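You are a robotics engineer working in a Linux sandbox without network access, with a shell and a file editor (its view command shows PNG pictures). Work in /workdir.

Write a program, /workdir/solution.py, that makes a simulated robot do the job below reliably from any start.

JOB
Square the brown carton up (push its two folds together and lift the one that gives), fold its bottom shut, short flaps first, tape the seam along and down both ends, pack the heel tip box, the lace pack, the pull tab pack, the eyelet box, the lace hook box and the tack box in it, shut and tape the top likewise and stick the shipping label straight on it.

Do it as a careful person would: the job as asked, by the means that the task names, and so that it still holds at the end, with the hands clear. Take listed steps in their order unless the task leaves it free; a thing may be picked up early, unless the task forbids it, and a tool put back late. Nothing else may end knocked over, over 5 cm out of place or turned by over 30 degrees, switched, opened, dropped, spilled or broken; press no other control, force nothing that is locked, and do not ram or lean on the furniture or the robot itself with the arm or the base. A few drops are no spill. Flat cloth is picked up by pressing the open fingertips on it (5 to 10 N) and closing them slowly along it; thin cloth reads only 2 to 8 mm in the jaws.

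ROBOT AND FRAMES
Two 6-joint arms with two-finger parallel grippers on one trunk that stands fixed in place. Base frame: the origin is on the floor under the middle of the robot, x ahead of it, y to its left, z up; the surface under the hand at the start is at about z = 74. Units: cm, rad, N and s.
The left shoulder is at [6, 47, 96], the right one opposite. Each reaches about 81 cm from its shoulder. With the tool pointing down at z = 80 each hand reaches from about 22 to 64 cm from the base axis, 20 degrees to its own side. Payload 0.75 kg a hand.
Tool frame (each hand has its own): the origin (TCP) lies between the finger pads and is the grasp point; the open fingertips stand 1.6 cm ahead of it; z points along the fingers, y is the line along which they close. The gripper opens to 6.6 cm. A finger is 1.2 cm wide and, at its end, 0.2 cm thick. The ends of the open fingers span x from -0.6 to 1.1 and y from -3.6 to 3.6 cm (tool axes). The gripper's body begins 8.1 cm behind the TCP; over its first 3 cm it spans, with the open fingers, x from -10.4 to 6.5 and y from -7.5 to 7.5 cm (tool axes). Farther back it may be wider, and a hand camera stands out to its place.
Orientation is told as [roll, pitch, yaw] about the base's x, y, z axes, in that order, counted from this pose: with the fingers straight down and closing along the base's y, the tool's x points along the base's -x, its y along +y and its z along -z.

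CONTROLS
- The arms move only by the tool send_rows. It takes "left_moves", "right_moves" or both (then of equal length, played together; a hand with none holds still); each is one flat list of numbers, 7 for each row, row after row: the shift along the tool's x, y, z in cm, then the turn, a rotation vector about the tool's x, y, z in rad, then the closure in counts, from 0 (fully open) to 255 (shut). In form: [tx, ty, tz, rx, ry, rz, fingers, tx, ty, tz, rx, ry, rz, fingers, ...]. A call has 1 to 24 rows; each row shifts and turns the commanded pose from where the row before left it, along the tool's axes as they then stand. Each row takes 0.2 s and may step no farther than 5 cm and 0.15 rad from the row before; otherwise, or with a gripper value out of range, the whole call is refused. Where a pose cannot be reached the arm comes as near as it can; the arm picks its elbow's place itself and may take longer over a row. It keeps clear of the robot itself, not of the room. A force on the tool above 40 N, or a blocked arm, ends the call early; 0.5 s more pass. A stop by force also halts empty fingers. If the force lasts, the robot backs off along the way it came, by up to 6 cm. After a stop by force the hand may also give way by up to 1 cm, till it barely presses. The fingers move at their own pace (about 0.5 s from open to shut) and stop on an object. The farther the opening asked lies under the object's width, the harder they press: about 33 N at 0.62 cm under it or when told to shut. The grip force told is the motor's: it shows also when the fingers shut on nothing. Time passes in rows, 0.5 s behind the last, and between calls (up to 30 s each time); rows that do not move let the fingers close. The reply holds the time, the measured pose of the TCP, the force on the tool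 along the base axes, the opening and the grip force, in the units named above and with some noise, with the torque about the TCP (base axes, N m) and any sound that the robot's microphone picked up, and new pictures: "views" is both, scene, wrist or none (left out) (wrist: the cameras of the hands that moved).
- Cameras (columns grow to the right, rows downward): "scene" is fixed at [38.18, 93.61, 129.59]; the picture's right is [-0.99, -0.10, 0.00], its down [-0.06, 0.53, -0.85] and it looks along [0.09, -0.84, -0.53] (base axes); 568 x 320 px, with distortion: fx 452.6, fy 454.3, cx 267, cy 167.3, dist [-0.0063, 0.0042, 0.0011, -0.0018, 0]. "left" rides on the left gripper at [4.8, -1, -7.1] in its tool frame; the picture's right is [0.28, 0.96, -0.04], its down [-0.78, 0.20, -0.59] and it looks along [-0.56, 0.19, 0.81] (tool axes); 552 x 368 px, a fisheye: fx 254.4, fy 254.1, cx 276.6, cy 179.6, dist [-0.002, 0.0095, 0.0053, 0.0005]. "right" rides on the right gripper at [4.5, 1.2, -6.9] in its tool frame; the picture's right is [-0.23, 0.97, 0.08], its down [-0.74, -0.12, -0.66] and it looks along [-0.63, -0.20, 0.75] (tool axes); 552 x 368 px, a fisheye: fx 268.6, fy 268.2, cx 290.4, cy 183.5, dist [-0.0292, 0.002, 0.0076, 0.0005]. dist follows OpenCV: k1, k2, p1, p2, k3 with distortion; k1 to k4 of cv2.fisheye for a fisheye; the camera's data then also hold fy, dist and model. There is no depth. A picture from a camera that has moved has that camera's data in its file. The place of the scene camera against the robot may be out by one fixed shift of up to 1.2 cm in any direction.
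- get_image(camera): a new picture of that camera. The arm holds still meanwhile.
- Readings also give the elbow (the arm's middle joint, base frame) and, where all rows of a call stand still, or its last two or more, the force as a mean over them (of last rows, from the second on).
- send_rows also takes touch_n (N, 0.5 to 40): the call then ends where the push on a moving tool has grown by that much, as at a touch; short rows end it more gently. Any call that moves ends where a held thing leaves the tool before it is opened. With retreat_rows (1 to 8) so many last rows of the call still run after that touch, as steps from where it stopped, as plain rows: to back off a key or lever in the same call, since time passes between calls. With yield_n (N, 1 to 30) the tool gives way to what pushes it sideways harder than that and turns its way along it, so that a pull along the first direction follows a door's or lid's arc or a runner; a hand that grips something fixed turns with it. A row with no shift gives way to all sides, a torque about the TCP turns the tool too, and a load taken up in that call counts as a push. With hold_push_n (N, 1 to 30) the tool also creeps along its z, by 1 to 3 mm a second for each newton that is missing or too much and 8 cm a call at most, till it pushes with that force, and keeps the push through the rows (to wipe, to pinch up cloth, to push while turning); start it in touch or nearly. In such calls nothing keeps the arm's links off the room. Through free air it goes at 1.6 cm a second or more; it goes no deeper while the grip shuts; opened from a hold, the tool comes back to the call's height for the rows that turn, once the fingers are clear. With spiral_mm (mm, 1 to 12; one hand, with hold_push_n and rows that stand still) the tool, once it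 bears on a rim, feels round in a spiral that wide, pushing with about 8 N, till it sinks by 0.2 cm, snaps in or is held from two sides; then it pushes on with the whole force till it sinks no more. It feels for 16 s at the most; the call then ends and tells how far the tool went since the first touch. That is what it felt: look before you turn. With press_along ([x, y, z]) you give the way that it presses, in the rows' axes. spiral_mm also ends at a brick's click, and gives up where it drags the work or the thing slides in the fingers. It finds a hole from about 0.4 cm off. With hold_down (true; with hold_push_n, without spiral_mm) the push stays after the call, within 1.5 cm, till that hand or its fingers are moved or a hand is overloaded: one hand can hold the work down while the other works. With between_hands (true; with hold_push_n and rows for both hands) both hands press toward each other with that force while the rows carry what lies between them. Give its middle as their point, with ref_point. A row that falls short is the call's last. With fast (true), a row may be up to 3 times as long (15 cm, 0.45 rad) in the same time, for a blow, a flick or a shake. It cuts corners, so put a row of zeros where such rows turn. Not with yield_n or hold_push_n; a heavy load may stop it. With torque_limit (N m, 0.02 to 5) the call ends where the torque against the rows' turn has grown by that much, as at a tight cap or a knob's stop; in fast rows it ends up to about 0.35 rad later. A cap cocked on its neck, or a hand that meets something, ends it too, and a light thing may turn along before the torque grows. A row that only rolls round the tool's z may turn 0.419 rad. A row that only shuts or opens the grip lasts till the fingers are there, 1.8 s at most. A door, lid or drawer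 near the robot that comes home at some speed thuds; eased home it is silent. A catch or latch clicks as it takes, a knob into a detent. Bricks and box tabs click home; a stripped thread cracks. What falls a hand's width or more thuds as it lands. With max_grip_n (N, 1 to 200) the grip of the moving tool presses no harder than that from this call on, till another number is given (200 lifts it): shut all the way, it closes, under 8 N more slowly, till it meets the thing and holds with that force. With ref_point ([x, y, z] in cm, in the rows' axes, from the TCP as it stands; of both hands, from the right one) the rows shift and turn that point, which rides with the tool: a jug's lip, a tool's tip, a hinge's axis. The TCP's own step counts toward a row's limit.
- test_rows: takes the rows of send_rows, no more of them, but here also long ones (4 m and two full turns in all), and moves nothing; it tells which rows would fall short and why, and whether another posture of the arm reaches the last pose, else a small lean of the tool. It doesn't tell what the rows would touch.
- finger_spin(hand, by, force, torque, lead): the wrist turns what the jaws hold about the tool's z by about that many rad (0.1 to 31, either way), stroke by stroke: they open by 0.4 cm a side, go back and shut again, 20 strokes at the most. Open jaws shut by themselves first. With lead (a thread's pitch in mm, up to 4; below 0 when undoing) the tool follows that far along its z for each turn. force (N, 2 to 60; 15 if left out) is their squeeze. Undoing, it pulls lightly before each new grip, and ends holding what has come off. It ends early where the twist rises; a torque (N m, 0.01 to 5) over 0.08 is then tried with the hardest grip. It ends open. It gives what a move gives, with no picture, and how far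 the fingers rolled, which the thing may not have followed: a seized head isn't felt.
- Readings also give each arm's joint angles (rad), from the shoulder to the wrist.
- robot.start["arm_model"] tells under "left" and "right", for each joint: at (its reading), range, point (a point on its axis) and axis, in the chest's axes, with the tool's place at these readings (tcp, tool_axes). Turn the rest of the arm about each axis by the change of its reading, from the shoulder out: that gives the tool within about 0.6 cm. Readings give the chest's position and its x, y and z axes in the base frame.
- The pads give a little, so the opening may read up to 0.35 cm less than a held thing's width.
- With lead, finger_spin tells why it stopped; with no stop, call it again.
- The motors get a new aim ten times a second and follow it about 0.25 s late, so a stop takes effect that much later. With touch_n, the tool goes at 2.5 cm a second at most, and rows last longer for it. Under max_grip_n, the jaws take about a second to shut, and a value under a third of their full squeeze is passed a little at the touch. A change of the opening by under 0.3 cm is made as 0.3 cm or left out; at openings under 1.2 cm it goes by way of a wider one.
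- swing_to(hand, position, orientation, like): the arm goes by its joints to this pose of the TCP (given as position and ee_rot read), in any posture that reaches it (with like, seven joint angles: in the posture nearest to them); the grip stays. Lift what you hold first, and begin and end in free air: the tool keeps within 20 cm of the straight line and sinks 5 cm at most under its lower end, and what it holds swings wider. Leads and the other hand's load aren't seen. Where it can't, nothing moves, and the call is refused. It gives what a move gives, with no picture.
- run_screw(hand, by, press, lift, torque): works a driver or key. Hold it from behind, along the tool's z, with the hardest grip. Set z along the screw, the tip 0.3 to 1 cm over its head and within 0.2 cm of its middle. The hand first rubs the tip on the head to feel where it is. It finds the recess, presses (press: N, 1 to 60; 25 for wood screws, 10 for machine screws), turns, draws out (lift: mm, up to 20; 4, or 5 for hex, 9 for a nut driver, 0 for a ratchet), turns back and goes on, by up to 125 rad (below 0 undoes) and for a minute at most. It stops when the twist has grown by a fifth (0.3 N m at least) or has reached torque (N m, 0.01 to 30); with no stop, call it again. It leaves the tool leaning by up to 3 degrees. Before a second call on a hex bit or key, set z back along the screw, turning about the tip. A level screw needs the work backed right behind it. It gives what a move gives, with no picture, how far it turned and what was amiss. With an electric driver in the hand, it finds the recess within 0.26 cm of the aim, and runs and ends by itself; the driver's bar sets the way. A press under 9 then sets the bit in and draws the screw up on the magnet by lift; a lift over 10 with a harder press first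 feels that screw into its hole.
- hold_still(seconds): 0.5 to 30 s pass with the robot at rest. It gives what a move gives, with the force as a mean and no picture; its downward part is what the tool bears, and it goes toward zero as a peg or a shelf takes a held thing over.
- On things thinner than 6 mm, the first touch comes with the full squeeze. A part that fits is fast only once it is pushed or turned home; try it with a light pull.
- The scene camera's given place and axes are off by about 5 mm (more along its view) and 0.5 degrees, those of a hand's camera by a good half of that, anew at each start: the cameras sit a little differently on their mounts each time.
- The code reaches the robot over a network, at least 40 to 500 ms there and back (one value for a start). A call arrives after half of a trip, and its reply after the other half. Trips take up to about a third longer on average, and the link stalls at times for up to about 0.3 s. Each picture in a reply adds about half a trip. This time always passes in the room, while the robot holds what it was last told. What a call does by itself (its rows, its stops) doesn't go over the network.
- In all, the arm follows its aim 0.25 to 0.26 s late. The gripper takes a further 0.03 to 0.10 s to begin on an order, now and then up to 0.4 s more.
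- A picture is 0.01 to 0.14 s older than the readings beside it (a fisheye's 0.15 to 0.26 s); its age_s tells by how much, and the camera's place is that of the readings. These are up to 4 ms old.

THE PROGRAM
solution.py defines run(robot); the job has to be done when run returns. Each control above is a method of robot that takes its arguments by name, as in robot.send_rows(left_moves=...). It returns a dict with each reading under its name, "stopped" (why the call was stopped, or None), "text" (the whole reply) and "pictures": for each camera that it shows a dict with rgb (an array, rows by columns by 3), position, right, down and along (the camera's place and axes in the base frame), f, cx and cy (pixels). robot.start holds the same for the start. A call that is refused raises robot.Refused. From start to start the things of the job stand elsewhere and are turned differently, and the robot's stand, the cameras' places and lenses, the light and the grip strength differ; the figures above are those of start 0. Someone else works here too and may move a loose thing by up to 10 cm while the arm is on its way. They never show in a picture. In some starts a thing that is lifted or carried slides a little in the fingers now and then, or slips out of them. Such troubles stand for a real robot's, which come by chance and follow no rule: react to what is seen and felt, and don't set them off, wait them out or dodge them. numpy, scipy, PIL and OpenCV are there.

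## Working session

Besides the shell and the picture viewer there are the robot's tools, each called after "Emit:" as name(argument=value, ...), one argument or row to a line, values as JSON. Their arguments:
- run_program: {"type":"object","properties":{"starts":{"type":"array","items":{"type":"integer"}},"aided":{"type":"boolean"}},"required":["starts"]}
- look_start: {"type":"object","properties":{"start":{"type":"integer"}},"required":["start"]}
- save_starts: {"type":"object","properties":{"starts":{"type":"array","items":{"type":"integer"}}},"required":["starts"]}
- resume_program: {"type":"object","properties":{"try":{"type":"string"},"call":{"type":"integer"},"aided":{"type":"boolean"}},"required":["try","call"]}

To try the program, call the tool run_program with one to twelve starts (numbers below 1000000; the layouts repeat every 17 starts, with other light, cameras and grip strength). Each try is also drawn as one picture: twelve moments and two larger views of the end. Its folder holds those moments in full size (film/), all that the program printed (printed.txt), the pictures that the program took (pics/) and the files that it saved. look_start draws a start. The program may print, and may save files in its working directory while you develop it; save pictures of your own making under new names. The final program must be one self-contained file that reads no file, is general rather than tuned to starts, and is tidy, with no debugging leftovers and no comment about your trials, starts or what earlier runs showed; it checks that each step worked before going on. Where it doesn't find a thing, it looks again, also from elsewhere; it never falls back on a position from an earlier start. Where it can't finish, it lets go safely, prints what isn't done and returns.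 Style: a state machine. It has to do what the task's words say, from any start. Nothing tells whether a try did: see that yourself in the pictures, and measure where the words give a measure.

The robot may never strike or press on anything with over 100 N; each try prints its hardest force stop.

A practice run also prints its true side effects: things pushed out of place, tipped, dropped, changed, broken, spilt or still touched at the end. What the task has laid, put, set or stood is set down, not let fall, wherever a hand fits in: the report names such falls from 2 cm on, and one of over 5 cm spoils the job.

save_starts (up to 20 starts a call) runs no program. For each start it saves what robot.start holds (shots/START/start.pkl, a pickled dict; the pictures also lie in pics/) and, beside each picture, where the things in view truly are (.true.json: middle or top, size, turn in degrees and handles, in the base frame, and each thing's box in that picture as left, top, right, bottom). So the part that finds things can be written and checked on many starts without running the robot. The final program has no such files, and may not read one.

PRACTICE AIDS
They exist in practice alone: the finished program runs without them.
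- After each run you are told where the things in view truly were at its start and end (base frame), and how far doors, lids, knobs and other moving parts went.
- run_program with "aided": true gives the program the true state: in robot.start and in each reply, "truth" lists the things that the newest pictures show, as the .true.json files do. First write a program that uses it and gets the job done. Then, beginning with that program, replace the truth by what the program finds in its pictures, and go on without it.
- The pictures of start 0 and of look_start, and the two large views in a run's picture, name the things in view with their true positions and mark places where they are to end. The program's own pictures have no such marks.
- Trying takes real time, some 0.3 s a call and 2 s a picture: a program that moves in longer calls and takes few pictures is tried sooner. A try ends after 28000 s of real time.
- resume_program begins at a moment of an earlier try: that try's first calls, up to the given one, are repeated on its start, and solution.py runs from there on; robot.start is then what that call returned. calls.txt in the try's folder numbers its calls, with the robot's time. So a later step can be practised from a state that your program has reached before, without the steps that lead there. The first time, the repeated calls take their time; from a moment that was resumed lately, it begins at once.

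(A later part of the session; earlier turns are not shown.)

```bash
cd /workdir && cat src/h_job.py
```

```text
def on_tape_line(lid, s, lean, press):
    """Pose of the gun with its roller so far along the tape's line from the lid's middle, leaning back and pressed in."""
    beyond = abs(s) - (LONG / 2 + CARD)
    bend, off = np.clip(beyond / 2, 0, 1) * SQUARE, ROLLER - press
    roller = vec(np.sign(s) * (min(abs(s), LONG / 2 + CARD) + off * math.sin(bend)), 0, off * math.cos(bend) - max(beyond - 2, 0))
    return lid * Pose(roller, axes(vec(0, 1, 0), x=vec(-math.sin(rad(lean)), 0, -math.cos(rad(lean)))))


def gun_grasp(dip=41, along=-17.3, deep=-1.9):
    """The hand on the gun's handle; the gun hangs in the fingers till the handle's end bears on the hand."""
    return tips((along, HANDLE[1], deep), aim(0, dip, 180))


class Taper(Folder):
    """Working with the tape gun."""
    # Stages as (place along the tape's line, lean, press).
    FAR_HALF = ((-20, 7, -2), (-20, 0, 2), (-17.5, 2, 2), (-15, 5, 2), (-14.4, 9, 0.8), (-13.2, 13, -0.1), (-11, 13, -0.3),
                (-11, 13, 2), (-7, 10, 2), (-3.5, 7.5, 2), (0, 5, 2))
    NEAR_HALF = ((0, 5, 2), (3.7, 5, 2), (7.4, 6.5, 2), (11, 10, 2), (11.5, 15, -0.3), (13.4, 35, -0.5), (15.2, 52, -0.5),
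                 (15.2, 56, 2), (17.3, 56, 2), (19.5, 56, 2), (19.5, 30, 1), (19.5, 30, -2.5), (14, 30, -4))

    def __init__(self, robot):
        super().__init__(robot)
        self.gun = self.gun_home = self.grasp = None
        self.gun_has_fallen = False
        self.track = 0

    def note_gun(self, pose):
        self.gun, self.things["gun"] = pose, gun_parts(pose)

    def hold_gun(self, grasp):
        self.grasp, gun = grasp, grasp.inv()
        self.right.carry(np.c_[gun(GUN_BALLS[:, :3]), GUN_BALLS[:, 3]], (0.5, gun(-11, 4.5, -0.3)), gun.R[:, 2])

    def plan_at_gun(self, gun, stages=((1.5, 7), (0, 0), (0, 14))):
        """A way at the gun's handle, by stages (back, above); the hand may be a little skew where its wrist would be at a stop."""
        holds = list(itertools.product(range(50, 81, 6), (0, -6, 6, -12, 12), (0, -6, 6)))
        grasps = [gun * tips(gun_grasp()(0, 0, TIP), rx(rad(roll)) @ aim(skew, dip, 180)) for dip, skew, roll in holds]
        ways = [[grasp.moved(UP * above - gun.R[:, 0] * back) for back, above in stages] for grasp in grasps]
        bias = [dip / 20 - 2.5 + abs(skew) / 8 + abs(roll) / 5 for dip, skew, roll in holds]
        return self.plan(self.right, ways, bias, touch=["gun", "table"], width=5, margin=1.5)

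    def room_round(self, gun):
        return (self.carton.boxes().distance(gun(GUN_BALLS[:, :3])) - GUN_BALLS[:, 3]).min()

    def see_gun(self):
        """Find the gun, and look once more if it is not where the camera was aimed."""
        finder = find_fallen_gun if self.gun_has_fallen else find_gun
        for _ in range(3):
            aimed, near = self.gun(-17, 5, 0), vec(*self.gun(ROLL_AXLE)[:2], self.table)
            views = [self.look((self.right, aimed, 30, (0, lean, -1)))[0] for lean in (0.6, -0.6) if self.gun_has_fallen]
            self.note_gun(self.search("tape gun", self.right, aimed, 27, lambda views: finder(views, near, 17), views)[0])
            if norm(self.gun(-17, 5, 0) - aimed) < 4:
                return

    def plan_righting(self):
        """Draw the gun toward its place: by its handle, rolling it toward its plate, or else with open fingers pressed on its roll.

        The plan's choice is the closure and the gun's last pose.
        """
        arm, now, plans = self.right, gun_site(self.gun), []
        now[4] = wrap(now[4] + SQUARE / 2) - SQUARE / 2
        change = gun_site(self.gun_home) - now
        change[2], change[4] = wrap(change[2]), np.clip(0.6 * change[4], -rad(85), rad(85))
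        handle, roll = (Pose(self.gun(point), rz(now[2])) for point in ((-21, HANDLE[1], 0), ROLL_AXLE))
        holds = [(handle * tips(-1.4 * UP, aim(0, dip, spin)), SHUT) for dip in range(50, 131, 16) for spin in (0, 180)]
        holds += [(roll * tips(1.2 * UP, aim(heading, 78)), OPEN) for heading in range(0, 360, 30) if abs(self.gun.R[2, 2]) > 0.9]
        strays = np.random.default_rng(0).normal(size=(60, 3)) * np.outer(np.linspace(0, 1, 60), (9, 9, 1.8))
        strays = [np.r_[stray, 0, 0] for stray in strays if cv2.pointPolygonTest(self.outline, tuple(now[:2] + change[:2] + stray[:2]), True) > 4]
        left_over = np.linalg.norm(np.divide(strays, (10, 10, 1, 1, 1)), axis=1)
        shares = np.array([(min(1.5 * s, 1), min(1.5 * s, 1), s * s, s, s * s) for s in np.linspace(0, 1, 15)])
        for hand, grip in holds:
            grasp = self.gun.inv() * hand
            arm.carry(np.c_[grasp.inv()(GUN_BALLS[:, :3]), GUN_BALLS[:, 3] - 0.6])
            free = 1 if grip == SHUT else (1, 1, 0, 0, 0)
            guns = [[gun_on(self.table, now + share * free * (change + stray)) for share in shares] for stray in strays]
            ways = [[hand.moved(6 * UP), *(gun * grasp for gun in way), (way[-1] * grasp).ahead(-6)] for way in guns]
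            plans.append(self.plan(arm, ways, left_over + 4 * (grip == OPEN), touch=["gun", "table"], width=6.6, margin=1.5))
            plans[-1].choice = grip, guns[plans[-1].choice][-1]
        arm.carry()
        return min(plans)

    def ready_gun(self):
        """Find the gun, and set it right step by step if it has fallen and cannot be taken as it lies."""
        arm = self.right
        for _ in range(6):
            self.see_gun()
            if self.gun.R[2, 2] > 0.9 and self.plan_at_gun(self.gun).cost < 12:
                return
            plan = self.plan_righting()
            grip, gun = plan.choice
            self.begin(plan, OPEN)
            self.follow(plan, 1, 2, pace=1.0)
            self.set_grip([arm], grip)
            self.check(arm.width > 1.2, "the hand has missed the tape gun")
            self.note_gun(gun)
            self.follow(plan, 2, -1, pace=1.0)
            self.set_grip([arm], OPEN)
            self.follow(plan, -1)
        raise Setback("the tape gun cannot be set right")

    def take_gun(self):
        """Lift the gun with a light grip, so that it swings down till its handle bears on the hand, then hold it fast."""
        arm, plan = self.right, self.plan_at_gun(self.gun)
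        self.begin(plan, gap(5))
        self.confirm("tape gun", arm, self.gun, GUN_RED, RED, 0.42)
        if not self.gun_has_fallen and norm(self.gun(ROLL_AXLE) - self.gun_home(ROLL_AXLE)) > 4:
            self.gun_home = self.gun
        self.follow(plan, 1, 2, pace=1.2)
        self.check(self.settle(arm), "the hand does not get to the tape gun")
        self.set_grip([arm], SHUT, max_grip_n=16)
        self.check(1.2 < arm.width < 3, "the hand has missed the tape gun")
        del self.things["gun"]
        self.hold_gun(gun_grasp())
        self.follow(plan, 2, pace=0.8)
        self.set_grip([arm], SHUT, max_grip_n=200)

    def see_grasp(self):
        """Show the gun to the left hand's camera, to learn how it hangs in the fingers."""
        arm = self.right
        shown = [[Pose((x, y, self.table + z), rz(rad(yaw))) * Pose(-ROLL_AXLE) * self.grasp]
                 for x in (40, 46) for y in (8, 0) for z in (24, 32) for yaw in (40, 60, 80)]
        self.begin(self.plan(arm, shown, margin=4), pace=2.5)
        hub = (arm.pose * self.grasp.inv())(-15, 5, 0)
        views = [self.look((self.left, hub, 24, sight))[0] for sight in ((0.6, -0.5, -0.7), (-0.1, -0.6, -0.8))]
        held = lambda x: gun_grasp(*x[:3]) * Pose((0, x[3], 0), rz(x[4]) @ rx(x[5]))
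        shape = lambda x: Boxes(placed(arm.pose * held(x).inv(), GUN_RED))
        fit = max((Fit(views, shape, (dip, -17.3, -1.9, 0, 0, 0), (8, 0.3, 0.3, 0.05, 0.008, 0.02), RED, 0.4, 0.8).run(20, 12, 6, 3, 3)
                   for dip in (41, 55)), key=lambda fit: fit.share)
        print("   grasp", fit.x, fit.share)
        self.check(fit.share > 0.4, "the tape gun is not in the hand as it should be")
        self.hold_gun(held(fit.x))

    def put_gun_back(self):
        """Lay the gun where it was, or a little farther from the carton."""
        arm, grasp = self.right, self.grasp
        away = unit((self.gun_home(ROLL_AXLE) - self.carton.middle()) * (1, 1, 0))
        place = self.gun_home.moved(away * np.clip(3.5 + 2 * self.setbacks - self.room_round(self.gun_home), 0, 2 + self.setbacks / 3))
        arm.carry()
        plan = self.plan_at_gun(place, ((0, 14), (0, 7), (0, 0), (1.5, 8)))
        self.hold_gun(grasp)
        self.begin(plan, pace=2.5)
        self.follow(plan, 1, 3, pace=0.6)
        self.note_gun(place)
        self.grasp = None
        arm.carry()
        self.set_grip([arm], gap(5))
        self.follow(plan, 3)

    def plan_tape(self):
        """The gun's way, and a hold for the left hand, for the far half of the seam; its choice is the same for the near half."""
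        lid, grasp, halves = self.carton.lid(), self.grasp, []
        room = dict(touch=["carton"], without=self.carton.upper_parts() + ["gun"], margin=1.5)
        self.hold_gun(grasp or gun_grasp())
        way = [on_tape_line(lid, *stage) * self.grasp for stage in self.FAR_HALF + self.NEAR_HALF]
        whole, middle = self.plan(self.right, [way], width=2, **room), len(self.FAR_HALF)
        astride = [tips((7, 0, 0), aim(heading, dip, spin), 0.25) for dip in (60, 50, 40) for spin in (0, 180) for heading in (180, 165)]
        aside = [tips((x, -6.3, 0), aim(heading, dip, spin), 0.25)
                 for x in (5, 1) for heading in (90, 115, 140) for dip in (35, 50) for spin in (0, 180)]
        for first, last, holds, width, high in ((0, middle, astride, 6.6, 9), (middle, len(way), aside, 0, 4)):
            steps = [first, first, *range(first, last)]
            gun = Plan(whole.cost / 2, {self.right: [way[i] for i in steps]}, {self.right: whole.angles[self.right][steps]})
            ways = [[(lid * hold).moved(UP * above) for above in (high, 4) + (-0.4,) * (last - first)] for hold in holds]
            halves.append(self.best_together([(hold, gun) for hold in self.rated(self.left, ways, width=width, **room)], 3))
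        far, near = halves
        if not grasp:
            far.cost += max(4.5 - self.room_round(self.gun), 0) ** 2 / 3
            self.grasp = None
            self.right.carry()
        return Plan(far.cost + near.cost, far.ways, far.angles, near)

    def tape_sounds(self):
        """The tape rips off the roll as it is laid, and snaps as it is cut."""
        return re.findall(r"\b(?:rip|snap)\b", self.heard)

    def tape_hangs_on(self):
        return self.tape_sounds()[-1:] == ["rip"]

    def roller(self, hand):
        """Where the roller is over the lid, with the hand in this pose."""
        return (self.carton.lid().inv() * hand * self.grasp.inv()).p

    def roll(self, *stages):
        """Pressed down, the arm also gives and tilts sideways, which is allowed for."""
        loads = [max(press, 0) * (abs(s) < LONG / 2) for s, _, press in stages]
        lines = [self.carton.lid() * Pose((0, self.track + 0.25 * load, 0), rx(0.02 * min(load, 2))) for load in loads]
        self.go({self.right: [on_tape_line(line, *stage) * self.grasp for line, stage in zip(lines, stages)]}, pace=0.5)

    def seek_seam(self, s, lean, press):
        """The tape takes only along the seam: set the roller down to either side, and keep the track on which it is heard."""
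        for track in sorted((0, 1.2, -1.2), key=lambda track: track == self.track):
            self.roll((s, lean, -0.3))
            self.track, sounds = track, self.tape_sounds()
            self.roll((s, lean, -0.3), (s, lean, press))
            print("   rock", self.track)
            if self.tape_sounds() != sounds:
                return

    def roll_firmly(self, stages, give, press=2.0):
        """Roll with a press that is told by how far the arm gives; on a wall the gun is leant against its giving. Gives the last press."""
        arm = self.right
        for s, lean, _ in stages:
            wall, sounds = np.sign(s) * (abs(s) > LONG / 2), self.tape_sounds()
            for _ in range(4):
                stage = s, lean + wall * 2 * (press - 2), press
                self.roll(stage)
                given = (self.roller(arm.pose) - self.roller(arm.goal)) @ (wall, 0, 1 - abs(wall))
                if given > give or press > 4.2:
                    break
                self.check(wall or press - given < 1.7, "the roller has slipped off the flaps")
                press = min(press + 1.2 * (give + 0.3 - given), 4.3)
            if self.tape_hangs_on() and self.tape_sounds() == sounds and abs(s) < 19:
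                self.seek_seam(*stage)
            print("   wall %.1f press %.1f given %.1f" % (s, press, given), self.roller(arm.pose).round(1))
        return press

    def start_tape(self):
        """Roll up the far end; once more, firmer and to either side, if the tape is not heard to take."""
        for self.track, more in ((0, 0), (1.2, 1), (-1.2, 1), (0, 2)):
            stages = [(s, lean - 4 * more, press) for s, lean, press in self.FAR_HALF[1:4]]
            press = self.roll_firmly(stages[:2], 1.8 + 0.3 * more)
            if self.tape_hangs_on():
                return self.roll_firmly(stages[2:], 1.6, press)
            self.roll((*stages[1][:2], -2), self.FAR_HALF[0])
        raise Setback("the tape does not take")

    def run_tape(self):
        """Tape up the far end, along the seam and down the near end, while the left hand holds the flaps and the carton."""
        left, far = self.left, self.plan_tape()
        near = far.choice
        self.begin(far, OPEN, SHUT, pace=2.5)
        self.confirm_carton()
        self.follow(far, 1, 3, pace=1.0)
        self.press({left: -UP}, 24 if self.taped else 27, 3.4)
        self.carton.upper_folds()[:] = SQUARE
        self.start_tape()
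        landing = -11 + np.clip(self.roller(self.right.pose)[0] + LONG / 2 + CARD, 0, 1.5)
        stages = [(max(s, landing), lean, press) for s, lean, press in self.FAR_HALF[6:]]
        self.roll(*self.FAR_HALF[4:6], stages[0])
        press = self.roll_firmly(stages[1:], 1.6)
        self.go({left: far.ways[left][1:2]})
        self.travel({left: near.angles[left][0]}, SHUT)
        self.go({left: near.ways[left][2:3]}, pace=1.0)
        self.press({left: -UP}, 21, 1.8)
        self.roll_firmly(self.NEAR_HALF[1:4], 1.6, press)
        self.roll(*self.NEAR_HALF[4:7])
        self.settle(self.right, within=0.4)
        self.cut_tape(self.roll_firmly(self.NEAR_HALF[7:10], 1.5))
        self.go({left: near.ways[left][1:2]})

    def cut_tape(self, press):
        """Tip the blade into the tape and draw back; again and farther, if no snap is heard."""
        end, lean, _ = self.NEAR_HALF[9]
        for tipped in (30, 25, 20):
            self.roll((end, lean, press), (end, tipped, press - 1))
            if not self.tape_hangs_on():
                break
        self.roll(*self.NEAR_HALF[-2:])

    def tape_seen(self, views):
        """The share of the seam, and of the strip down each end, that the pictures show under tape."""
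< truncated lines 265-388 >
...e(arm, within=0.25)
        self.follow(put, 3, pace=0.8)
        self.carried = None
        self.things[name] = [(arm.pose * held, half)]
        arm.carry()
        self.set_grip([arm], gap(arm.width + 0.9), max_grip_n=200)
        self.go({arm: [put.ways[arm][3].ahead(-2.5)] + put.ways[arm][1::-1]})

    def see_inside(self, name):
        """Look into the carton for an item, and note where it lies."""
        for lean in (0.12, 0.35, -0.1):
            views = self.look((self.left, self.floor()(self.slot(name) / 2, 0, 0), 33, self.floor().R @ (lean * np.sign(self.slot(name)), 0, -1)))
            self.see_carton(views=views + self.pictures("scene"))
            views[0].hide(self.carton.boxes())
            sure, foot, _ = find_tumbled(views, name, self.halves[name], self.floor().p, 9)
            print("   inside", name, sure, self.floor().inv() * foot, self.slot(name))
            if sure > 0.43 and oblong((LONG / 2, SHORT / 2))(self.floor().inv()(foot.p)[:2]) < 0:
                self.packed[name] = self.floor().inv()(foot.p)[0]
                self.things.pop(name, None)
                return True
        return False

    def note_label(self, pose):
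        self.label, self.things["feeder"] = pose, [(pose * Pose((2.6, 0, -0.05 - FEEDER[2])), FEEDER)]

    def take_label(self):
        """Pinch the label's free end and peel it off the feeder. Gives the skew and spin of the hand on it."""
        arm = self.right
        self.note_label(self.search("shipping label", arm, self.label.p, 24, lambda views: find_label(views, self.label.p, 17))[0])
        stages = ((-10, 1.2), (-4.4, 0), (-4.4, 1), (-4.6, 3), (-5.5, 6), (-8, 9), (-12, 12))
        holds = list(itertools.product((0, -10, 10), range(15, 46, 5), (90, 270)))
        ways = [[on_label(self.label, x, z, *hold) for x, z in stages] for hold in holds]
        laying = {spin: min(self.plan_label(0, spin).cost, 2 * self.limit) for spin in (90, 270)}
        plan = self.plan(arm, ways, [abs(skew) / 5 + abs(dip - 20) / 10 + laying[spin] / 2 for skew, dip, spin in holds], touch=["feeder"], width=3, margin=1.2)
        self.begin(plan, gap(3))
        self.confirm("shipping label", arm, self.label, [(Pose(), LABEL)], GREY)
        self.settle(arm)
        self.follow(plan, 1, 2, pace=1.0)
        self.settle(arm)
        self.set_grip([arm], SHUT)
        self.follow(plan, 2, pace=0.6)
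        left_behind = locate(self.pictures(arm.side, "scene"), [(Pose(), LABEL)], PAPER, [(0, self.label)], (1, 1, 0.2, 0.1, 0.001))[0]
        print("   left behind", left_behind)
        self.check(left_behind < 0.55, "the hand has missed the shipping label")
        up = vec(0, np.sign(arm.pose.R[2, 1]), 0)
        arm.carry(np.array([(x, -up[1] * z / 4, z + TIP, 2.2) for x in (-2, 2) for z in (3, 8)]), up=up)
        return holds[plan.choice][::2]

    def label_places(self):
        """Where the leaflet shows the label: along the seam, in the middle of a long flap."""
        return [self.carton.lid() * Pose((0, y, 0), rz(yaw)) for y in (3.9, -3.9) for yaw in (math.pi, 0)]

    def plan_label(self, skew=0, spin=270):
        """The right hand lays the label down from its far end on, while the left one holds the carton."""
        lid, plans = self.carton.lid(), []
        stages = ((-2.5, 10), (-2.2, 6.5), (-3.2, 4.5), (-4, 2.5), (-4.3, 1.3), (-5.4, 1.3), (-6.5, 1.3), (-9, 2), (-10, 8))
        for number, place in enumerate(self.label_places()):
            lays = [[on_label(place, x, z, skew, dip, spin) for x, z in stages] for dip in (28, 35)]
            holds = [[tips(2.15 * lid.p - 1.15 * place.p + UP * above, lid.R @ aim(heading, dip, roll), 0.25) for above in (4,) + (0,) * 8]
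                     for heading in (90, 115, 140) for dip in (35, 50, 65) for roll in (90, 270)]
            plans.append(self.plan_each({self.left: holds, self.right: lays}, touch=["carton"], width=1.4))
            plans[-1].choice = number
        return min(plans)

    def lay_label(self, hold):
        arm, plan = self.right, self.plan_label(*hold)
        self.begin(plan, SHUT, pace=2.5)
        self.confirm_carton()
        self.follow(plan, 1, 2, pace=1.0)
        self.press({self.left: -UP}, 20, 1.4)
        self.settle(arm)
        self.go({arm: plan.ways[arm][2:5]}, pace=0.5)
        arm.carry()
        self.label_laid = self.label_places()[plan.choice]
        self.set_grip([arm], gap(1.4))
        self.go({arm: plan.ways[arm][5:8]}, pace=0.4)
        self.go({arm: plan.ways[arm][8:], self.left: [None, plan.ways[self.left][0]]})

    def see_label(self):
        """Find the label on the carton."""
        self.see_carton()
        lid = self.carton.lid().p
        self.label_laid = self.search("label on the carton", self.right, lid, 26, lambda views: find_label(views, lid, 8))[0]
        print("   label", self.carton.lid().inv() * self.label_laid)
        return self.label_laid

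    def press_label(self):
        ways = [[self.label_laid * tips((x, 0, z), aim(heading, dip, spin), 0.25) for x in (3.8, 0, -3.8) for z in (3, 0, 3)]
                for heading in range(0, 360, 45) for dip in (70, 85) for spin in (0, 180)]
        plan = min(self.plan(arm, ways, touch=["carton"], width=3) for arm in self.arms.values())
        self.begin(plan, gap(3))
        for first, last in ((1, 2), (2, 5), (5, 8)):
            self.follow(plan, first, last, pace=1.0)
            self.press(dict.fromkeys(plan.ways, -UP), 20, 1.3)
        self.follow(plan, 8)


# ---- The state machine ----

class Job(Packer):
    """The job as a state machine: each state does a step, checks it, and names the state that comes next."""
    TRIES = 5

    def survey(self):
        self.things = {"unknown": [(Pose((60, 0, self.table)), (40, 90, 10)), (Pose((88, 0, self.table + 14)), (30, 50, 20))]}
        self.carton, views = None, []
        for arm in self.arms.values():
            self.anchor(arm)
        for x, y, dip, spin in ((36, 42, 84, 0), (42, 38, 80, 150), (34, 15, 86, 0)):
            self.travel({arm: arm.link.postures(Pose((x, -arm.link.sign * y, 108), aim(0, dip, -arm.link.sign * spin)))[0] for arm in self.arms.values()}, OPEN)
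            views += self.pictures(*SIDES, *["scene"] * (not views))
        score, guess = find_flat_carton(views, self.table)
        self.check(score > 0.3, "the flat carton is not to be seen")
        for arm in self.arms.values():
            views += self.look_round(arm, Carton(lying(*guess), FLAT).middle())
        fit = calibrate(views, self.eyes.values(), guess)
        print("   calibrated", score, fit.share, fit.x[:4], np.degrees(self.left.offsets), np.degrees(self.right.offsets))
        for arm in self.arms.values():
            self.anchor(arm)
        self.check(fit.share > 0.7, "the pictures of the flat carton do not agree")
        self.table, self.carton, self.views = fit.x[3], Carton(lying(*fit.x[:4]), FLAT), views
        return self.take_stock

    def take_stock(self):
        tint, self.outline = find_table_top(self.views, self.carton, self.table)
        sure, leaflet, _ = find_leaflet(self.views, self.table, tint)
        if sure > 0.4:
            self.things["leaflet"] = [(leaflet * part * Pose((3, 0, 0)), np.add(half, (3, 0, 0))) for part, half in LEAFLET]
        board, scale = self.search("spares board", self.left, (50, 36, self.table), 38, lambda views: find_board(views, self.table), self.views)
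        self.things["board"] = [(board.moved(-BOARD * UP), BOARD * scale)]
        near = vec(52, -28, self.table)
        self.gun_home = self.search("tape gun", self.right, near, 35, lambda views: find_gun(views, near, 30), self.views)[0]
        self.note_gun(self.gun_home)
        near = vec(66, -28, self.table + 2 * FEEDER[2])
        self.note_label(self.search("shipping label", self.right, near, 30, lambda views: find_label(views, near, 30), self.views)[0])
        views = [self.look((self.left, board.p, 32, sight))[0] for sight in ((0, 0, -1), (0.3, 0.6, -1), (0.3, -0.6, -1))]
        for name, (size, _) in ITEMS.items():
            alike = [2 * half.max() / ITEMS[other][0][0] for other, half in self.halves.items() if other.split()[-1] == name.split()[-1]]
            finder = lambda views: find_tumbled(views, name, vec(*size) / 2 * np.median(alike or [1]), board.p, 9 + 2 * len(views), 0.05)
            foot, self.halves[name] = self.search(name, self.left, board.p, 32, finder, views)
            self.note_item(name, foot)
        del self.things["unknown"]
        return self.square_up

    def square_up(self):
        if self.carton.is_flat():
            self.bring_to_site(self.FLAT_SITE, self.plan_opening)
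        if self.carton.corner < rad(72):
            self.open_up()
        self.check(self.carton.corner > rad(72), "the carton has not stayed open")
        return self.stand

    def stand(self):
        if not self.carton.stands():
            self.make_room()
            self.turn_over()
        self.check(self.carton.stands(), "the carton does not stand")
        return self.shut_short_flaps

    def shut_short_flaps(self):
        if self.carton.upper_folds()[1::2].max() < 0.25:
            self.bring_to_site(self.FOLDING_SITE, self.plan_short, *[self.plan_tuck] * bool(self.taped), corner=None if self.taped else SQUARE)
            self.check(abs(self.carton.corner - SQUARE) < rad(4), "the carton is not square")
        self.fold_short()
        self.check(self.carton.upper_folds()[1::2].min() > rad(55), "a short flap has not stayed down")
        return self.shut_long_flaps

    def shut_long_flaps(self):
        if self.carton.upper_folds()[1::2].min() < rad(79) and self.carton.upper_folds()[::2].max() < 0.5:
            self.bring_to_site(self.PACKING_SITE, self.plan_tuck)
            self.tuck()
            self.check(self.carton.upper_folds()[::2].max() > 0.5, "the long flap has not gone over the short ones")
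        self.bring_to_site(self.TAPING_SITE, self.plan_tape, self.plan_long)
        self.fold_long()
        self.check(self.carton.upper_folds().min() > rad(35), "a flap has not stayed down")
        return self.tape

    def tape(self):
        self.ready_gun()
        if self.plan_tape().cost > 14 - 4 * self.setbacks:
            self.bring_to_site(self.TAPING_SITE, self.plan_tape)
        self.take_gun()
        self.see_grasp()
        self.run_tape()
        self.put_gun_back()
        views = self.see_carton()
        self.check(self.carton.upper_folds()[::2].min() > rad(68), "the tape does not hold the flaps")
        self.carton.upper_folds()[:] = SQUARE
        shares = self.tape_seen(views)
        print("   tape", shares)
        self.check(min(shares) > 0.7, "the tape does not run along the seam and down both ends")
        self.taped.add(self.carton.upper_end())
        return self.stick_label if TOP in self.taped else self.turn

    def turn(self):
        if self.carton.upper_end() == BOTTOM:
            if self.carton.stands():
                self.bring_to_site(self.PACKING_SITE, self.plan_turning)
            else:
                self.make_room()
            self.turn_over()
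        self.check(self.carton.upper_end() == TOP, "the carton does not stand on its bottom")
        return self.pack

    def pack(self):
        """An item that gives trouble waits till the others are out of its way."""
        if not (self.waiting[0] in self.lifted and self.see_inside(self.waiting[0])):
            if self.setbacks >= 3:
                self.waiting.append(self.waiting.pop(0))
            self.bring_to_site(self.PACKING_SITE, self.plan_packing)
            self.pack_item(self.waiting[0])
            self.check(self.see_inside(self.waiting[0]), "the %s is not in the carton" % self.waiting[0])
        del self.waiting[0]
        return self.pack if self.waiting else self.shut_short_flaps

    def stick_label(self):
        if not self.label_laid:
            self.bring_to_site(self.TAPING_SITE, self.plan_label)
            self.lay_label(self.take_label())
        self.see_label()
        self.press_label()
        self.check(abs(wrap(yaw_of(self.see_label()) - yaw_of(self.carton.pose), SQUARE)) < rad(8), "the label is not straight")
        return self.finish

    def finish(self):
        self.park(self.left, self.right)

    def let_go(self):
        """Put down what the hands hold, and take them off what they touch."""
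        if self.carried:
            name, take, self.things[name] = self.carried
            if self.left.width > 2:
                self.travel({self.left: take.angles[self.left][0]}, pace=3.0)
                self.follow(take, 1, pace=1.0)
            else:
                self.note_item(name, Pose((*self.left.pose.p[:2], self.table + BOARD[2])))
            self.carried = None
        if self.grasp and self.right.width > 1.2:
            if self.room_round(self.right.pose * self.grasp.inv()) < 1:
                self.move({self.right: [self.right.goal.moved(UP * (4 - min(self.roller(self.right.pose)[2], 0)))]}, pace=1.0)
            self.put_gun_back()
        elif self.grasp:
            self.note_gun(gun_on(self.table, gun_site(self.right.pose * self.grasp.inv()) * (1, 1, 1, 0, 0)))
            self.grasp, self.gun_has_fallen = None, True
        for arm in self.arms.values():
            arm.carry()
            self.move({arm: [(None, gap(arm.width + 1.5)), None, None]}, max_grip_n=200)
            away = arm.goal.ahead(-3).moved(UP * 2)
            if arm.link.slack(arm.link.nearest(away, arm.goal_q)) > 0.03:
                self.move({arm: [away]}, pace=1.0)

    def undone(self):
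        steps = [("squaring the carton up", self.carton and self.carton.corner > rad(55)), ("shutting and taping the bottom", BOTTOM in self.taped)]
        steps += [("packing the " + name, name in self.packed) for name in ITEMS]
        steps += [("shutting and taping the top", TOP in self.taped), ("sticking the label on straight", False)]
        return ", ".join(step for step, done in steps if not done)

    def give_up(self):
        for step in (self.let_go, self.finish):
            try:
                step()
            except Exception as trouble:
                self.report(step, trouble)
        print("Not done: " + self.undone())

    def run(self):
        """After a setback the hands let go, the carton is looked at anew, and the same state is tried again."""
        state = self.survey
        while state:
            if self.setbacks == self.TRIES:
                return self.give_up()
            try:
                if self.setbacks:
                    self.let_go()
                    if self.carton:
                        self.see_carton()
                state, self.setbacks = self.enter(state), 0
            except Exception as trouble:
                self.setbacks += 1
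                self.report(state, trouble)

    def enter(self, state):
        return state()

    def report(self, state, trouble):
        print("%s: %s" % (state.__name__, trouble))
```

```bash
cd /workdir && cat src/f_work.py
```

```text
# ---- Working and looking ----

class Worker(Body):
    """The arms in the room: what stands where, and planned moves among it."""

    def __init__(self, robot):
        super().__init__(robot)
        self.table = 74.0
        self.outline = None
        self.carton = None
        self.things = {}
        self.setbacks = 0

    @property
    def limit(self):
        """The highest cost of a plan that is carried out; after setbacks a tighter one will do."""
        return 14 + 4 * self.setbacks

    @staticmethod
    def check(holds, complaint):
        if not holds:
            raise Setback(complaint)

    def other(self, arm):
        return self.right if arm is self.left else self.left

    def space(self, arm, touch=(), without=(), width=None, other=None, extra=()):
        """The room for one arm, with the other one in a posture; the parts of the carton go by their numbers."""
        groups = dict(self.things, extra=extra, table=[(Pose((60, 0, self.table - 10)), (60, 90, 10))])
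        groups.update({k: [part] for k, part in enumerate(self.carton.boxes().parts if self.carton else ())})
        named = lambda name, names: name in names or (isinstance(name, int) and "carton" in names)
        parts = lambda touched: [part for name, group in groups.items() for part in group
                                 if not named(name, without) and named(name, touch) == touched]
        return Space(arm, parts(False), parts(True), None if other is None else self.other(arm).balls(other), width)

    def rated(self, arm, ways, bias=0.0, margin=2.0, **room):
        cost, q = self.space(arm, **room).rate(ways, np.asarray(bias), margin)
        return [Plan(cost[i], {arm: way}, {arm: q[i]}, i, room.get("width")) for i, way in enumerate(ways)]

    def plan(self, arm, ways, bias=0.0, **room):
        """The best of these ways for one hand."""
        return min(self.rated(arm, ways, bias, **room))

    def plan_both(self, ways, bias=0.0, arms=None, **room):
        """The best of these ways for both hands, each a list of pairs of poses."""
        first, second = (self.rated(arm, [[pair[i] for pair in way] for way in ways], np.divide(bias, 2), **room)
                         for i, arm in enumerate(arms or self.arms.values()))
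        return self.best_together(zip(first, second), room["width"])

    def plan_each(self, ways, **room):
        """The best way for each hand out of its own, such that the two keep apart."""
        return self.best_together(itertools.product(*(sorted(self.rated(arm, own, **room))[:20] for arm, own in ways.items())), room["width"])

    @staticmethod
    def best_together(pairs, width):
        best = Plan(math.inf, {}, {})
        for first, second in sorted(pairs, key=lambda pair: pair[0].cost + pair[1].cost):
            if first.cost + second.cost < best.cost:
                best = min(best, first.join(second, width))
        return best

    def begin(self, plan, *grips, pace=4.0):
        """Bring the hands to where a plan begins, and a hand that has no part in it out of the way."""
        self.check(plan.cost < self.limit, "the hands have no room to work")
        for arm, q in plan.angles.items():
            idle = self.other(arm)
            if idle not in plan.angles and ball_gaps(*arm.balls(q), *idle.balls(idle.goal_q)).min() < 5:
                self.park(idle)
        self.travel({arm: q[0] for arm, q in plan.angles.items()}, *grips, pace=pace)

    def follow(self, plan, first, last=None, **options):
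        self.go({arm: way[first:last] for arm, way in plan.ways.items()}, **options)

    def press(self, pushes, force, give):
        """Move each hand on in its direction till it bears with this force, or its arm gives by so much."""
        for _ in range(6):
            steps = {arm: min((force + arm.force @ way) / 25, give + (arm.pose.p - arm.goal.p) @ way) for arm, way in pushes.items()}
            if max(steps.values()) > 0.12:
                self.go({arm: [arm.goal.moved(step * pushes[arm])] for arm, step in steps.items() if step > 0.12})
        print("   pressed", [(round(-arm.force @ way), round((arm.goal.p - arm.pose.p) @ way, 1)) for arm, way in pushes.items()])

    @staticmethod
    def pressed_on(plan, here, last):
        """The ways of a plan from here on, as far off it as pressing has brought the hands."""
        return {arm: [pose.moved(arm.goal.p - way[here].p) for pose in way[here:last]] for arm, way in plan.ways.items()}

    def go(self, ways, **options):
        if not self.move(ways, **options):
            raise Setback(self.halt)

    def wait(self, seconds):
        self.take(self.robot.hold_still(seconds=seconds))

    def set_grip(self, arms, grip, **options):
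        self.go({arm: [(None, grip), None, None] for arm in arms}, **options)

    def travel(self, goals, *grips, pace=4.0):
        """Bring arms to their postures through free air, and set their fingers on the way."""
        grips = dict(zip(goals, itertools.cycle(grips or [arm.grip for arm in goals])))

        def route(arm, other):
            space = self.space(arm, width=max(arm.width, 6.6 * (1 - grips[arm] / 255)), other=other)
            return [arm.goal_q] + space.route(arm.goal_q, goals[arm])

        def swept(arm, path):
            middles, radii = arm.balls(np.vstack([np.linspace(a, b, 8) for a, b in zip(path, path[1:])]), 6.6)
            return middles[:, ::2].reshape(-1, 3), np.tile(radii[::2], len(middles))

        def arrives(paths, again=2):
            for arm in paths:
                arm.trim = np.zeros(6)
            ways = {arm: [(stage, grips[arm]) for q in path[1:] for stage in (q, None)] for arm, path in paths.items()}
            self.check(self.move(ways, pace=pace) or self.halt == self.OUT_OF_REACH, self.halt)
            for arm in paths:
                if np.abs(arm.q - goals[arm]).max() > 0.15 or norm(arm.pose.p - arm.link.frames(goals[arm])[2].p) > 1:
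                    print("   astray", arm.side, arm.q - goals[arm])
                    self.anchor(arm)
                    self.check(again, "the %s arm does not get through" % arm.side)
                    arrives({arm: route(arm, self.other(arm).goal_q)}, again - 1)

        room = lambda arm: ball_gaps(*arm.balls(goals[arm]), *self.other(arm).balls(self.other(arm).goal_q))
        order = sorted(goals, key=room, reverse=True)
        if len(goals) == 2:
            paths = {arm: route(arm, None) for arm in goals}
            if ball_gaps(*swept(self.left, paths[self.left]), *swept(self.right, paths[self.right])) > 5:
                return arrives(paths)
            if room(order[0]) < 2:
                self.park(order[1])
        for arm in order:
            arrives({arm: route(arm, self.other(arm).goal_q)})

    def park(self, *arms):
        self.travel({arm: arm.link.postures(Pose(arm.link.shoulder * (1, 0.9, 1) + (30, 0, 8), aim(0, 90)))[0] for arm in arms})


class Watcher(Worker):
    """Looking: where to look from, and what the pictures tell of the room."""

    def __init__(self, robot):
        super().__init__(robot)
        self.eyes = {"left": Eye(self.left), "right": Eye(self.right), "scene": Eye()}
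        self.taped = set()
        self.doubts = []

    def pictures(self, *names):
        return [View(self.robot.get_image(camera=name)["pictures"][name], self.eyes[name], self.arms.values()) for name in names]

    def glances(self, arm, target, away, dips=(25, 40, 55, 70, 85), other=None):
        """Postures in which the hand's camera has a free view of a place: their costs, angles and lines of sight."""
        s = arm.link.sign
        gaze, eye = axes(vec(-0.27, -0.13 * s, 0.95), x=vec(1, 0, 0)).T, vec(4.65, 1.1 * s, -7)
        lines = [aim(heading, dip) for dip in dips for heading in np.arange(0, 360, 22 / math.cos(rad(min(dip, 76))))]
        frames = [(line @ rz(roll), away * far) for line in lines for roll in np.arange(10) * math.pi / 5 for far in (0.85, 1, 1.25)]
        sight, far = np.array([R[:, 2] for R, _ in frames]), np.array([d for _, d in frames])
        space = self.space(arm, width=6.6, other=self.other(arm).goal_q if other is None else other)
        cost, q = space.rate([[Pose(target - R[:, 2] * d - R @ gaze @ eye, R @ gaze)] for R, d in frames], 2 * np.abs(far / away - 1), 4.0)
        between = target - sight[:, None] * (far[:, None] * np.linspace(0.2, 1, 6))[..., None]
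        cost += 3 * (ball_gaps(between, np.full(6, 3.0), *space.other) < 0)
        return cost, q[:, 0], sight

    def look(self, *wishes):
        """Pictures by the hands' cameras; a wish is (arm, place, about how far from it, about what line of sight)."""
        goals = {}
        for arm, target, away, sight in wishes:
            other = goals.get(self.other(arm), self.other(arm).goal_q * (len(wishes) == 1))
            cost, q, lines = self.glances(arm, np.asarray(target, float), away, other=other)
            cost += 8 * (1 - lines @ unit(sight)) + 0.15 * np.abs(q - arm.goal_q).sum(1)
            self.check(cost.min() < 25, "the %s hand finds no place to look from" % arm.side)
            goals[arm] = q[cost.argmin()]
        self.travel(goals, OPEN)
        return self.pictures(*(arm.side for arm in goals))

    def look_round(self, arm, target, count=8):
        """Pictures of a place from postures that are as unlike as can be."""
        self.park(self.other(arm))
        cost, q, _ = self.glances(arm, target, 33, (40, 55, 70, 85))
        q, chosen, views = q[cost < max(2.0, np.sort(cost)[20])], [arm.goal_q], []
        for _ in range(count):
            chosen.append(q[np.min([np.linalg.norm((q - c) * (2, 2, 2, 1, 1.3, 0.6), axis=1) for c in chosen], 0).argmax()])
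        del chosen[0]
        while chosen:
            self.travel({arm: chosen.pop(int(np.argmin([np.abs(c - arm.goal_q).sum() for c in chosen])))})
            views += self.pictures(arm.side)
        return views

    def search(self, name, arm, place, away, finder, views=()):
        """Find a thing in the pictures at hand, or else in new ones of a place and from round about it. Gives its pose and size."""
        views = list(views)
        for spot in [None] * bool(views) + [vec(x, y, 0) for x, y in ((0, 0), (-1, -1), (1, 1), (-1, 1), (1, -1))]:
            if spot is not None:
                views += self.look((arm, place + 7 * spot, away * (1 + norm(spot) / 6), 0.3 * spot - UP))
            for view in views:
                view.hide(self.carton.boxes())
            sure, pose, scale = finder(views)
            print("   search", name, sure, pose.p)
            if sure > 0.45:
                return pose, scale
        raise Setback("the %s is not to be found" % name)

    def confirm(self, name, arm, pose, parts, tint, needed=0.25):
        """Make sure that a thing has not been moved while the hand was on its way to it. Gives how far off it is seen."""
        sure, seen, _ = locate(self.pictures(arm.side), parts, tint, [(0, pose)], (0.5, 0.5, 0.08, 0.1, 0.02))
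        off = (seen(parts[0][0].p) - pose(parts[0][0].p)) * (1, 1, 0)
        print("   confirm", name, sure, seen.p - pose.p, yaw_of(seen) - yaw_of(pose))
        self.check(sure > needed - 0.07 * self.setbacks and norm(off) < 0.9 + 0.2 * self.setbacks, "the %s is no longer where it was" % name)
        return off * (sure > 0.65)

    def see_carton(self, views=()):
        """Find the carton anew, about as it is believed to be or else as it may have been left. Gives the pictures."""
        views, expected = list(views), dict.fromkeys([self.carton] + self.doubts)
        for swing in (0, 35):
            if swing or not views:
                views += self.look(*((arm, self.carton.middle(), 36 + swing / 5, aim(arm.link.sign * (45 + swing), 50 + swing / 2)[:, 2])
                                     for arm in self.arms.values() if not len(arm.load))) + self.pictures("scene")
            shifts = carton_shifts(views, self.carton) if swing else [(0, 0, 0)]
            fit, carton, _ = max(((*fit_carton(views, carton, self.taped, shift), carton is not self.carton) for shift in shifts for carton in expected),
                                 key=lambda found: found[0].share - 0.12 * found[2])
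            print("   carton share %.2f" % fit.share)
            if fit.share > (0.56 if swing else 0.62):
                self.carton, self.doubts = carton, [carton]
                return views
        raise Setback("the carton is not to be made out")

    def confirm_carton(self):
        """Make sure that the carton has not been moved while the hands were on their way."""
        for names in (["scene"], SIDES):
            fit = Fit(self.pictures(*names), lambda x: self.carton.at(*x).boxes(), self.carton.site(), (0.2, 0.2, 0.02), CARDBOARD, slip=0.7)
            if fit.run(5, 3).share > 0.45:
                return
        raise Setback("the carton is no longer where it was")
```

```bash
cd /workdir && sed -n 262,392p src/h_job.py
```

```text
    def tape_seen(self, views):
        """The share of the seam, and of the strip down each end, that the pictures show under tape."""
        lid, shares = self.carton.lid(), []
        views = views + self.look(*((arm, lid(end * LONG / 2, 0, -3), 24, lid.R @ (-end, 0, -1)) for arm, end in ((self.left, 1), (self.right, -1))))
        for view in views:
            view.hide(self.carton.boxes())
        for first, last in ((-11, 11), (-18, -15), (15, 18)):
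            strip = np.array([[on_tape_line(lid, s, 0, ROLLER - 0.1)(0, 0, y) for s in np.linspace(first, last, 12)] for y in (-0.8, 0.8)])
            shares.append(float((plan_view(views, strip, TAPE) + 0.1 >= plan_view(views, strip, CARDBOARD)).mean()))
        return shares


def on_label(place, x, z, skew, dip, spin):
    """The hand at a label; however skew it holds, the label bends straight across."""
    return place * tips((x, 0, z), ry(rad(dip)) @ aim(skew, 0, spin), 0.25)


class Packer(Taper):
    """Putting the goods in and the label on."""
    # The end and the side of the carton's floor for each item.
    SLOTS = {"heel tip box": (1, 1), "lace pack": (1, -1), "pull tab pack": (-1, 1), "eyelet box": (-1, -1), "lace hook box": (0, 1), "tack box": (0, -1)}

    def __init__(self, robot):
        super().__init__(robot)
        self.halves = {}
        self.waiting, self.lifted, self.packed = list(ITEMS), set(), {}
        self.label, self.label_laid = None, None
        self.carried = None

    def note_item(self, name, foot):
        self.things[name] = [(foot.ahead(self.halves[name][2]), self.halves[name])]

    def floor(self):
        """Frame on the carton's floor, with x along it and away from the left shoulder."""
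        along = self.carton.pose.R[:, 0] * np.sign(self.carton.pose.R[:, 0] @ (self.carton.middle() - self.left.link.shoulder))
        return Pose((*self.carton.middle()[:2], self.table + 2 * CARD), axes(UP, x=along))

    def slot(self, name):
        """How far along its row an item goes: to an end wall, or midway between its neighbours."""
        end, row = self.SLOTS[name]
        if end:
            return self.packed.get(name) or end * (LONG / 2 - 0.5 - self.halves[name][0])
        return sum(self.slot(other) - side * self.halves[other][0] for other, (side, r) in self.SLOTS.items() if side and r == row) / 2

    def plans_in(self, name):
        """Ways to set an item down in its slot, each with the tilt in the fingers that it asks for."""
        floor, half, x, row = self.floor(), self.things[name][0][1], self.slot(name), self.SLOTS[name][1]

        def inside(share, above, lean, spin, roll=20):
            R = rx(rad(roll * row)) @ aim(0, 90 - lean, spin)
            return floor * tips((share * x, 11 * R[1, 2], max(2 * half[2] - 1.9, 0.7) + 0.34 * half[1] + above), R, 0.25)

        puts = list(itertools.product(range(-44, 45, 4), (0, 180)))
        ways = [[inside(0.4, 20, max(lean, 12), spin, 8), inside(0.8, 8, max(lean, 0.7 * lean), spin), inside(0.92, 2.5, lean, spin), inside(1, 0, lean, spin)]
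                for lean, spin in puts]
        plans = self.rated(self.left, ways, margin=1.2, touch=["carton", "table"], width=2 * half[1] + 0.9)
        return [(plan, -lean if spin else lean) for plan, (lean, spin) in zip(plans, puts)]

    def plan_packing(self):
        return max(min(self.plans_in(name))[0] for name in self.waiting)

    def plans_on(self, name, item, half):
        """Ways to take an item across its y, each with its tilt in the fingers; a far one may have to be taken askew."""
        plans = []
        for skew in (0, -12, 12, -24, 24, -33, 33):
            width = 2 * half[1] / math.cos(rad(skew)) + abs(skew) / 35 + 1.4
            height = lambda roll: max(2 * half[2] - 1.9, 0.7, 0.3 + width / 2 * abs(math.sin(rad(roll))))
            rolls = [roll for roll in range(-32, 33, 8) if height(roll) + half[1] * abs(math.tan(rad(roll))) < 2 * half[2] - 0.55]
            picks = list(itertools.product(range(-54, 55, 9), (skew, 180 + skew), rolls))
            grasps = [item * tips((0, 0, height(roll) - half[2]), aim(heading, 90 - tilt) @ rx(rad(roll)), 0.25) for tilt, heading, roll in picks]
            bias = [abs(roll) / 5 / half[2] + (tilt / 60) ** 2 + abs(skew) / 6 + 10 * max(width - 6.6, 0) for tilt, _, roll in picks]
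            takes = self.rated(self.left, [[grasp.ahead(-2).moved(UP * 4), grasp] for grasp in grasps], bias, 1.0,
                               touch=["table", "board"], without=[name], width=min(width, 6.6))
            plans += [(take, tilt) for take, (tilt, _, _) in zip(takes, picks)]
        return sorted(plans)[:60]

    def plan_push(self, name):
        """Push one end of a far item that lies across round, so that it points more toward the shoulder."""
        (item, half), = self.things[name]
        outward = -item.inv()(self.left.link.shoulder)[:2]
        x, y = np.sign(outward)
        pivot, spot = vec(-2 * x, 0, 0), (half + (-0.6, 0.3, -0.8)) * (x, -y, -1)
        arc = [item(pivot + rz(rad(angle) * x * y) @ (spot - pivot)) + UP * above for angle, above in ((-12, 6), (-12, 0), (15, 0), (45, 0), (35, 0), (35, 6))]
        heading = math.degrees(math.atan2(*(item.p - self.left.link.shoulder)[1::-1]))
        ways = [[tips(point, aim(heading + skew, dip, spin), 0.25) for point in arc] for skew in (0, -25, 25) for dip in (35, 45, 55, 70, 85) for spin in (0, 180)]
        needless = norm(outward) < 45 or abs(unit(outward)[1]) < 0.5
        return self.plan(self.left, ways, 6 * needless, touch=["table", "board"], without=[name], width=0, margin=1.0)

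    def see_item(self, name):
        """Find an item anew, and give the ways to take it; a short one is noted crosswise if it is easier to take by its ends."""
        (item, half), = self.things[name]
        near = item.ahead(-half[2]).p
        foot, half = self.search(name, self.left, near, 22, lambda views: find_tumbled(views, name, self.halves[name], near, 17))
        self.halves[name], item = half, foot.ahead(half[2])
        boxes = [(item, half)] + [(item * Pose(R=rz(SQUARE)), half[[1, 0, 2]])] * int(half[0] < 2.95)
        takes, self.things[name] = min((self.plans_on(name, *box), [box]) for box in boxes)
        return takes

    def pack_item(self, name):
        """Take an item and set it down in its slot."""
        arm, takes = self.left, self.see_item(name)
        push = self.plan_push(name)
        if takes[0][0].cost > push.cost + 9 - 2 * self.setbacks:
            self.begin(push, SHUT)
            self.follow(push, 1, pace=0.8)
            takes = self.see_item(name)
        (item, half), = self.things[name]
        (take, _), (put, _) = min(itertools.product(takes, self.plans_in(name)),
                                  key=lambda pair: pair[0][0].cost + pair[1][0].cost + ((pair[0][1] - pair[1][1]) / 18) ** 2)
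        print("   pack", name, take.choice, _, take.cost, put.cost)
        self.check(put.cost < self.limit, "the hand does not reach into the carton")
        self.begin(take, gap(take.width))
        off = self.confirm(name, arm, item, [(Pose(), half)], edge_tint(name))
        self.go({arm: [pose.moved(off) for pose in take.ways[arm]]}, pace=1.0)
        self.check(self.settle(arm, within=0.25), "the hand does not get to the " + name)
        self.go({arm: [(None, SHUT)]}, max_grip_n=15)
        self.check(abs(arm.width - 2 * half[1]) < 1.2, "the hand has missed the " + name)
        held = take.ways[arm][1].inv() * item
        arm.carry(np.array([(*held(s * (half[0] - half[1]), 0, 0), half[1] * 1.15) for s in (-1, 1)]), (0.1, held.p))
        self.carried = name, take, self.things.pop(name)
        self.lifted.add(name)
        self.follow(take, 0, 1)
        self.begin(put, pace=3.0)
        self.confirm_carton()
        self.follow(put, 1, 3, pace=1.2)
        self.settle(arm, within=0.25)
        self.follow(put, 3, pace=0.8)
        self.carried = None
        self.things[name] = [(arm.pose * held, half)]
        arm.carry()
        self.set_grip([arm], gap(arm.width + 0.9), max_grip_n=200)
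```

```bash
cd /workdir && grep -n "def fit_carton" -A62 src/e_see.py && cat tmp/L.py && cat exp/tp4.py exp/all.py mk.sh
```

```text
383:def fit_carton(views, expected, taped, shift=(0, 0, 0)):
384-    """The fit of a carton that is about as expected, and that carton; taped are the ends that are known to be shut."""
385-    def carton(x):
386-        seen = Carton(expected.pose, x[3], expected.folds).at(*x[:3])
387-        seen.upper_folds()[:] = x[4:]
388-        return seen
389-
390-    loose = expected.stands() and expected.upper_end() not in taped
391-    spread = [4, 4, 0.3, 0.02 if taped or expected.is_flat() else 0.25] + [0.3 if loose else 0.02] * 4
392-    start = np.r_[expected.site() + shift, expected.corner, expected.upper_folds()]
393-    fit = Fit(views, lambda x: carton(x).boxes(), start, spread, CARDBOARD, 0.8, 1.0).run(50, 35, 20, 10, 6)
394-    folds = np.radians(np.arange(-32, 108, 4))
395-    for i, flap in enumerate(expected.upper_parts() if loose else (), 4):
396-        support = []
397-        for fit.x[i] in folds:
398-            support.append(fit.support(flap) - min(((fit.x[i] - start[i]) / 0.2) ** 2, 6))
399-        fit.x[i] = fit.start[i] = folds[np.argmax(support)]
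400-    return fit.run(5, 3, 3), carton(fit.x)
import sys,glob,os,pickle
_src=''.join(open(f).read() for f in sorted(glob.glob('/workdir/src/[a-h]_*.py'))+['/workdir/exp/dev.py'])
open('/workdir/tmp/all.py','w').write(_src)
exec(compile(_src,'/workdir/tmp/all.py','exec'))
del print
def survey_dir(k): return '/workdir/runs/07%d_start%d'%(k>11,k)
def load_pics(d):
    P=pickle.load(open(d+'/pics.pkl','rb')); T={}
    for p in P:
        for t in p['truth'] or (): T.setdefault(t['name'],t)
    return P,T
def montage(I,cols,out='/workdir/tmp/m.png',s=1.0):
    I=[cv2.resize(np.ascontiguousarray(i),None,fx=s,fy=s,interpolation=cv2.INTER_AREA if s<1 else cv2.INTER_CUBIC) for i in I]; h=max(i.shape[0] for i in I); w=max(i.shape[1] for i in I)
    M=np.zeros((h*((len(I)-1)//cols+1),w*cols,3),np.uint8)
    for k,i in enumerate(I): M[k//cols*h:k//cols*h+i.shape[0],k%cols*w:k%cols*w+i.shape[1]]=i if i.ndim==3 else i[...,None]
    cv2.imwrite(out,M[...,::-1])
def load_views(d):
    P,T=load_pics(d); arms={k:a for k,a in dec(P[0]['arms']).items()}
    for a in arms.values(): a.offsets=np.zeros(6)
    eyes={k:Eye(arms.get(k)) for k in ('left','right','scene')}; V=[]
    for p in P:
        A=dec(p['arms'])
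        for k,a in arms.items(): a.reading,a.width,a.load=A[k].reading,A[k].width,A[k].load
        v=View(p['data'],eyes[p['cam']],arms.values()); v.name=p['cam']; v.A=A.get(p['cam']); v.P=p; V.append(v)
    return V,T,eyes,arms
def calibrated(k):
    V,T,eyes,arms=load_views(survey_dir(k)); x,cast=pickle.load(open('/workdir/tmp/cal.pkl','rb'))[k]
    for i,n in enumerate(('left','right','scene')): eyes[n].mount=x[4+6*i:10+6*i]; eyes[n].cast=cast[n]
    for i,n in enumerate(SIDES): arms[n].offsets=x[22+6*i:28+6*i]
    for v in V:
        v.place(); A=dec(v.P['arms'])
        for n,a in arms.items(): a.reading,a.width=A[n].reading,A[n].width
        v.cover=v.robot_depth(arms.values())
    return V,T,eyes,arms,x
def draw(v,B,col=(255,0,0),im=None):
    im=v.rgb.copy() if im is None else im; i,l,uv,n,b=B.contour(v,.5); ok=v.shows(B.place(i,l))
    for p in uv[ok]: im[int(p[1]+.5),int(p[0]+.5)]=col
    return im
def view_of(p):
    A=dec(p['arms']); e=Eye(A.get(p['cam'])); e.mount,e.cast=p['eye']; d=dict(p['data'])
    if isinstance(d['rgb'],bytes): d['rgb']=cv2.imdecode(np.frombuffer(d['rgb'],np.uint8),-1)
    v=View(d,e,A.values()); v.P=p; v.A=A; return v
def groups(run,*tags):
    P=pickle.load(open('/workdir/runs/%s/pics.pkl'%run,'rb')); T={}; G=[]; last=-9
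    for p in P:
        for t in p['truth'] or (): T[t['name']]=t
        if any(t in p['tag'] for t in tags):
            if p['n']!=last+1: G.append([])
            last=p['n']; p['T']=dict(T); G[-1].append(p)
    return G
def truth_of(g):
    return true_carton({t['name']:t for p in g for t in p['truth'] or ()},g[-1]['T'],g[-1]['off'],dec(g[-1]['carton']))
def main(d):
    for a in d.arms.values(): a.read(d.reply); d.anchor(a)
    d.pic('scene','left','right'); d.carton=d.true_carton() or d.carton; d.doubts=[]; d.see_carton()
    n=[0]
    def until():
        n[0]+=1; return n[0]>1
    d.until=until
    roll=d.roll
    def r(*st):
        roll(*st); gunchk(d,'%.1f/%.1f'%(st[-1][0],st[-1][2]))
    Dev.roll=lambda s,*st: r(*st)
    d.TRIES=1
    d.give_up=lambda:None
    d.snap=lambda:None
    d.run()
def main(d): d.run()
#!/bin/bash
# mk.sh exp/x.py [run_dir call]...
cd /workdir; cat src/[a-h]_*.py exp/dev.py $1 > solution.py; shift
if [ -n "$1" ]; then python3 - "$@" >> solution.py <<'PY'
import pickle,base64,sys
a=sys.argv[1:]
print('RESUME=',[base64.b64encode(pickle.load(open('runs/%s/states.pkl'%d,'rb'))[int(n)]) for d,n in zip(a[::2],a[1::2])])
PY
fi
python3 -c "import ast;ast.parse(open('solution.py').read())"
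```

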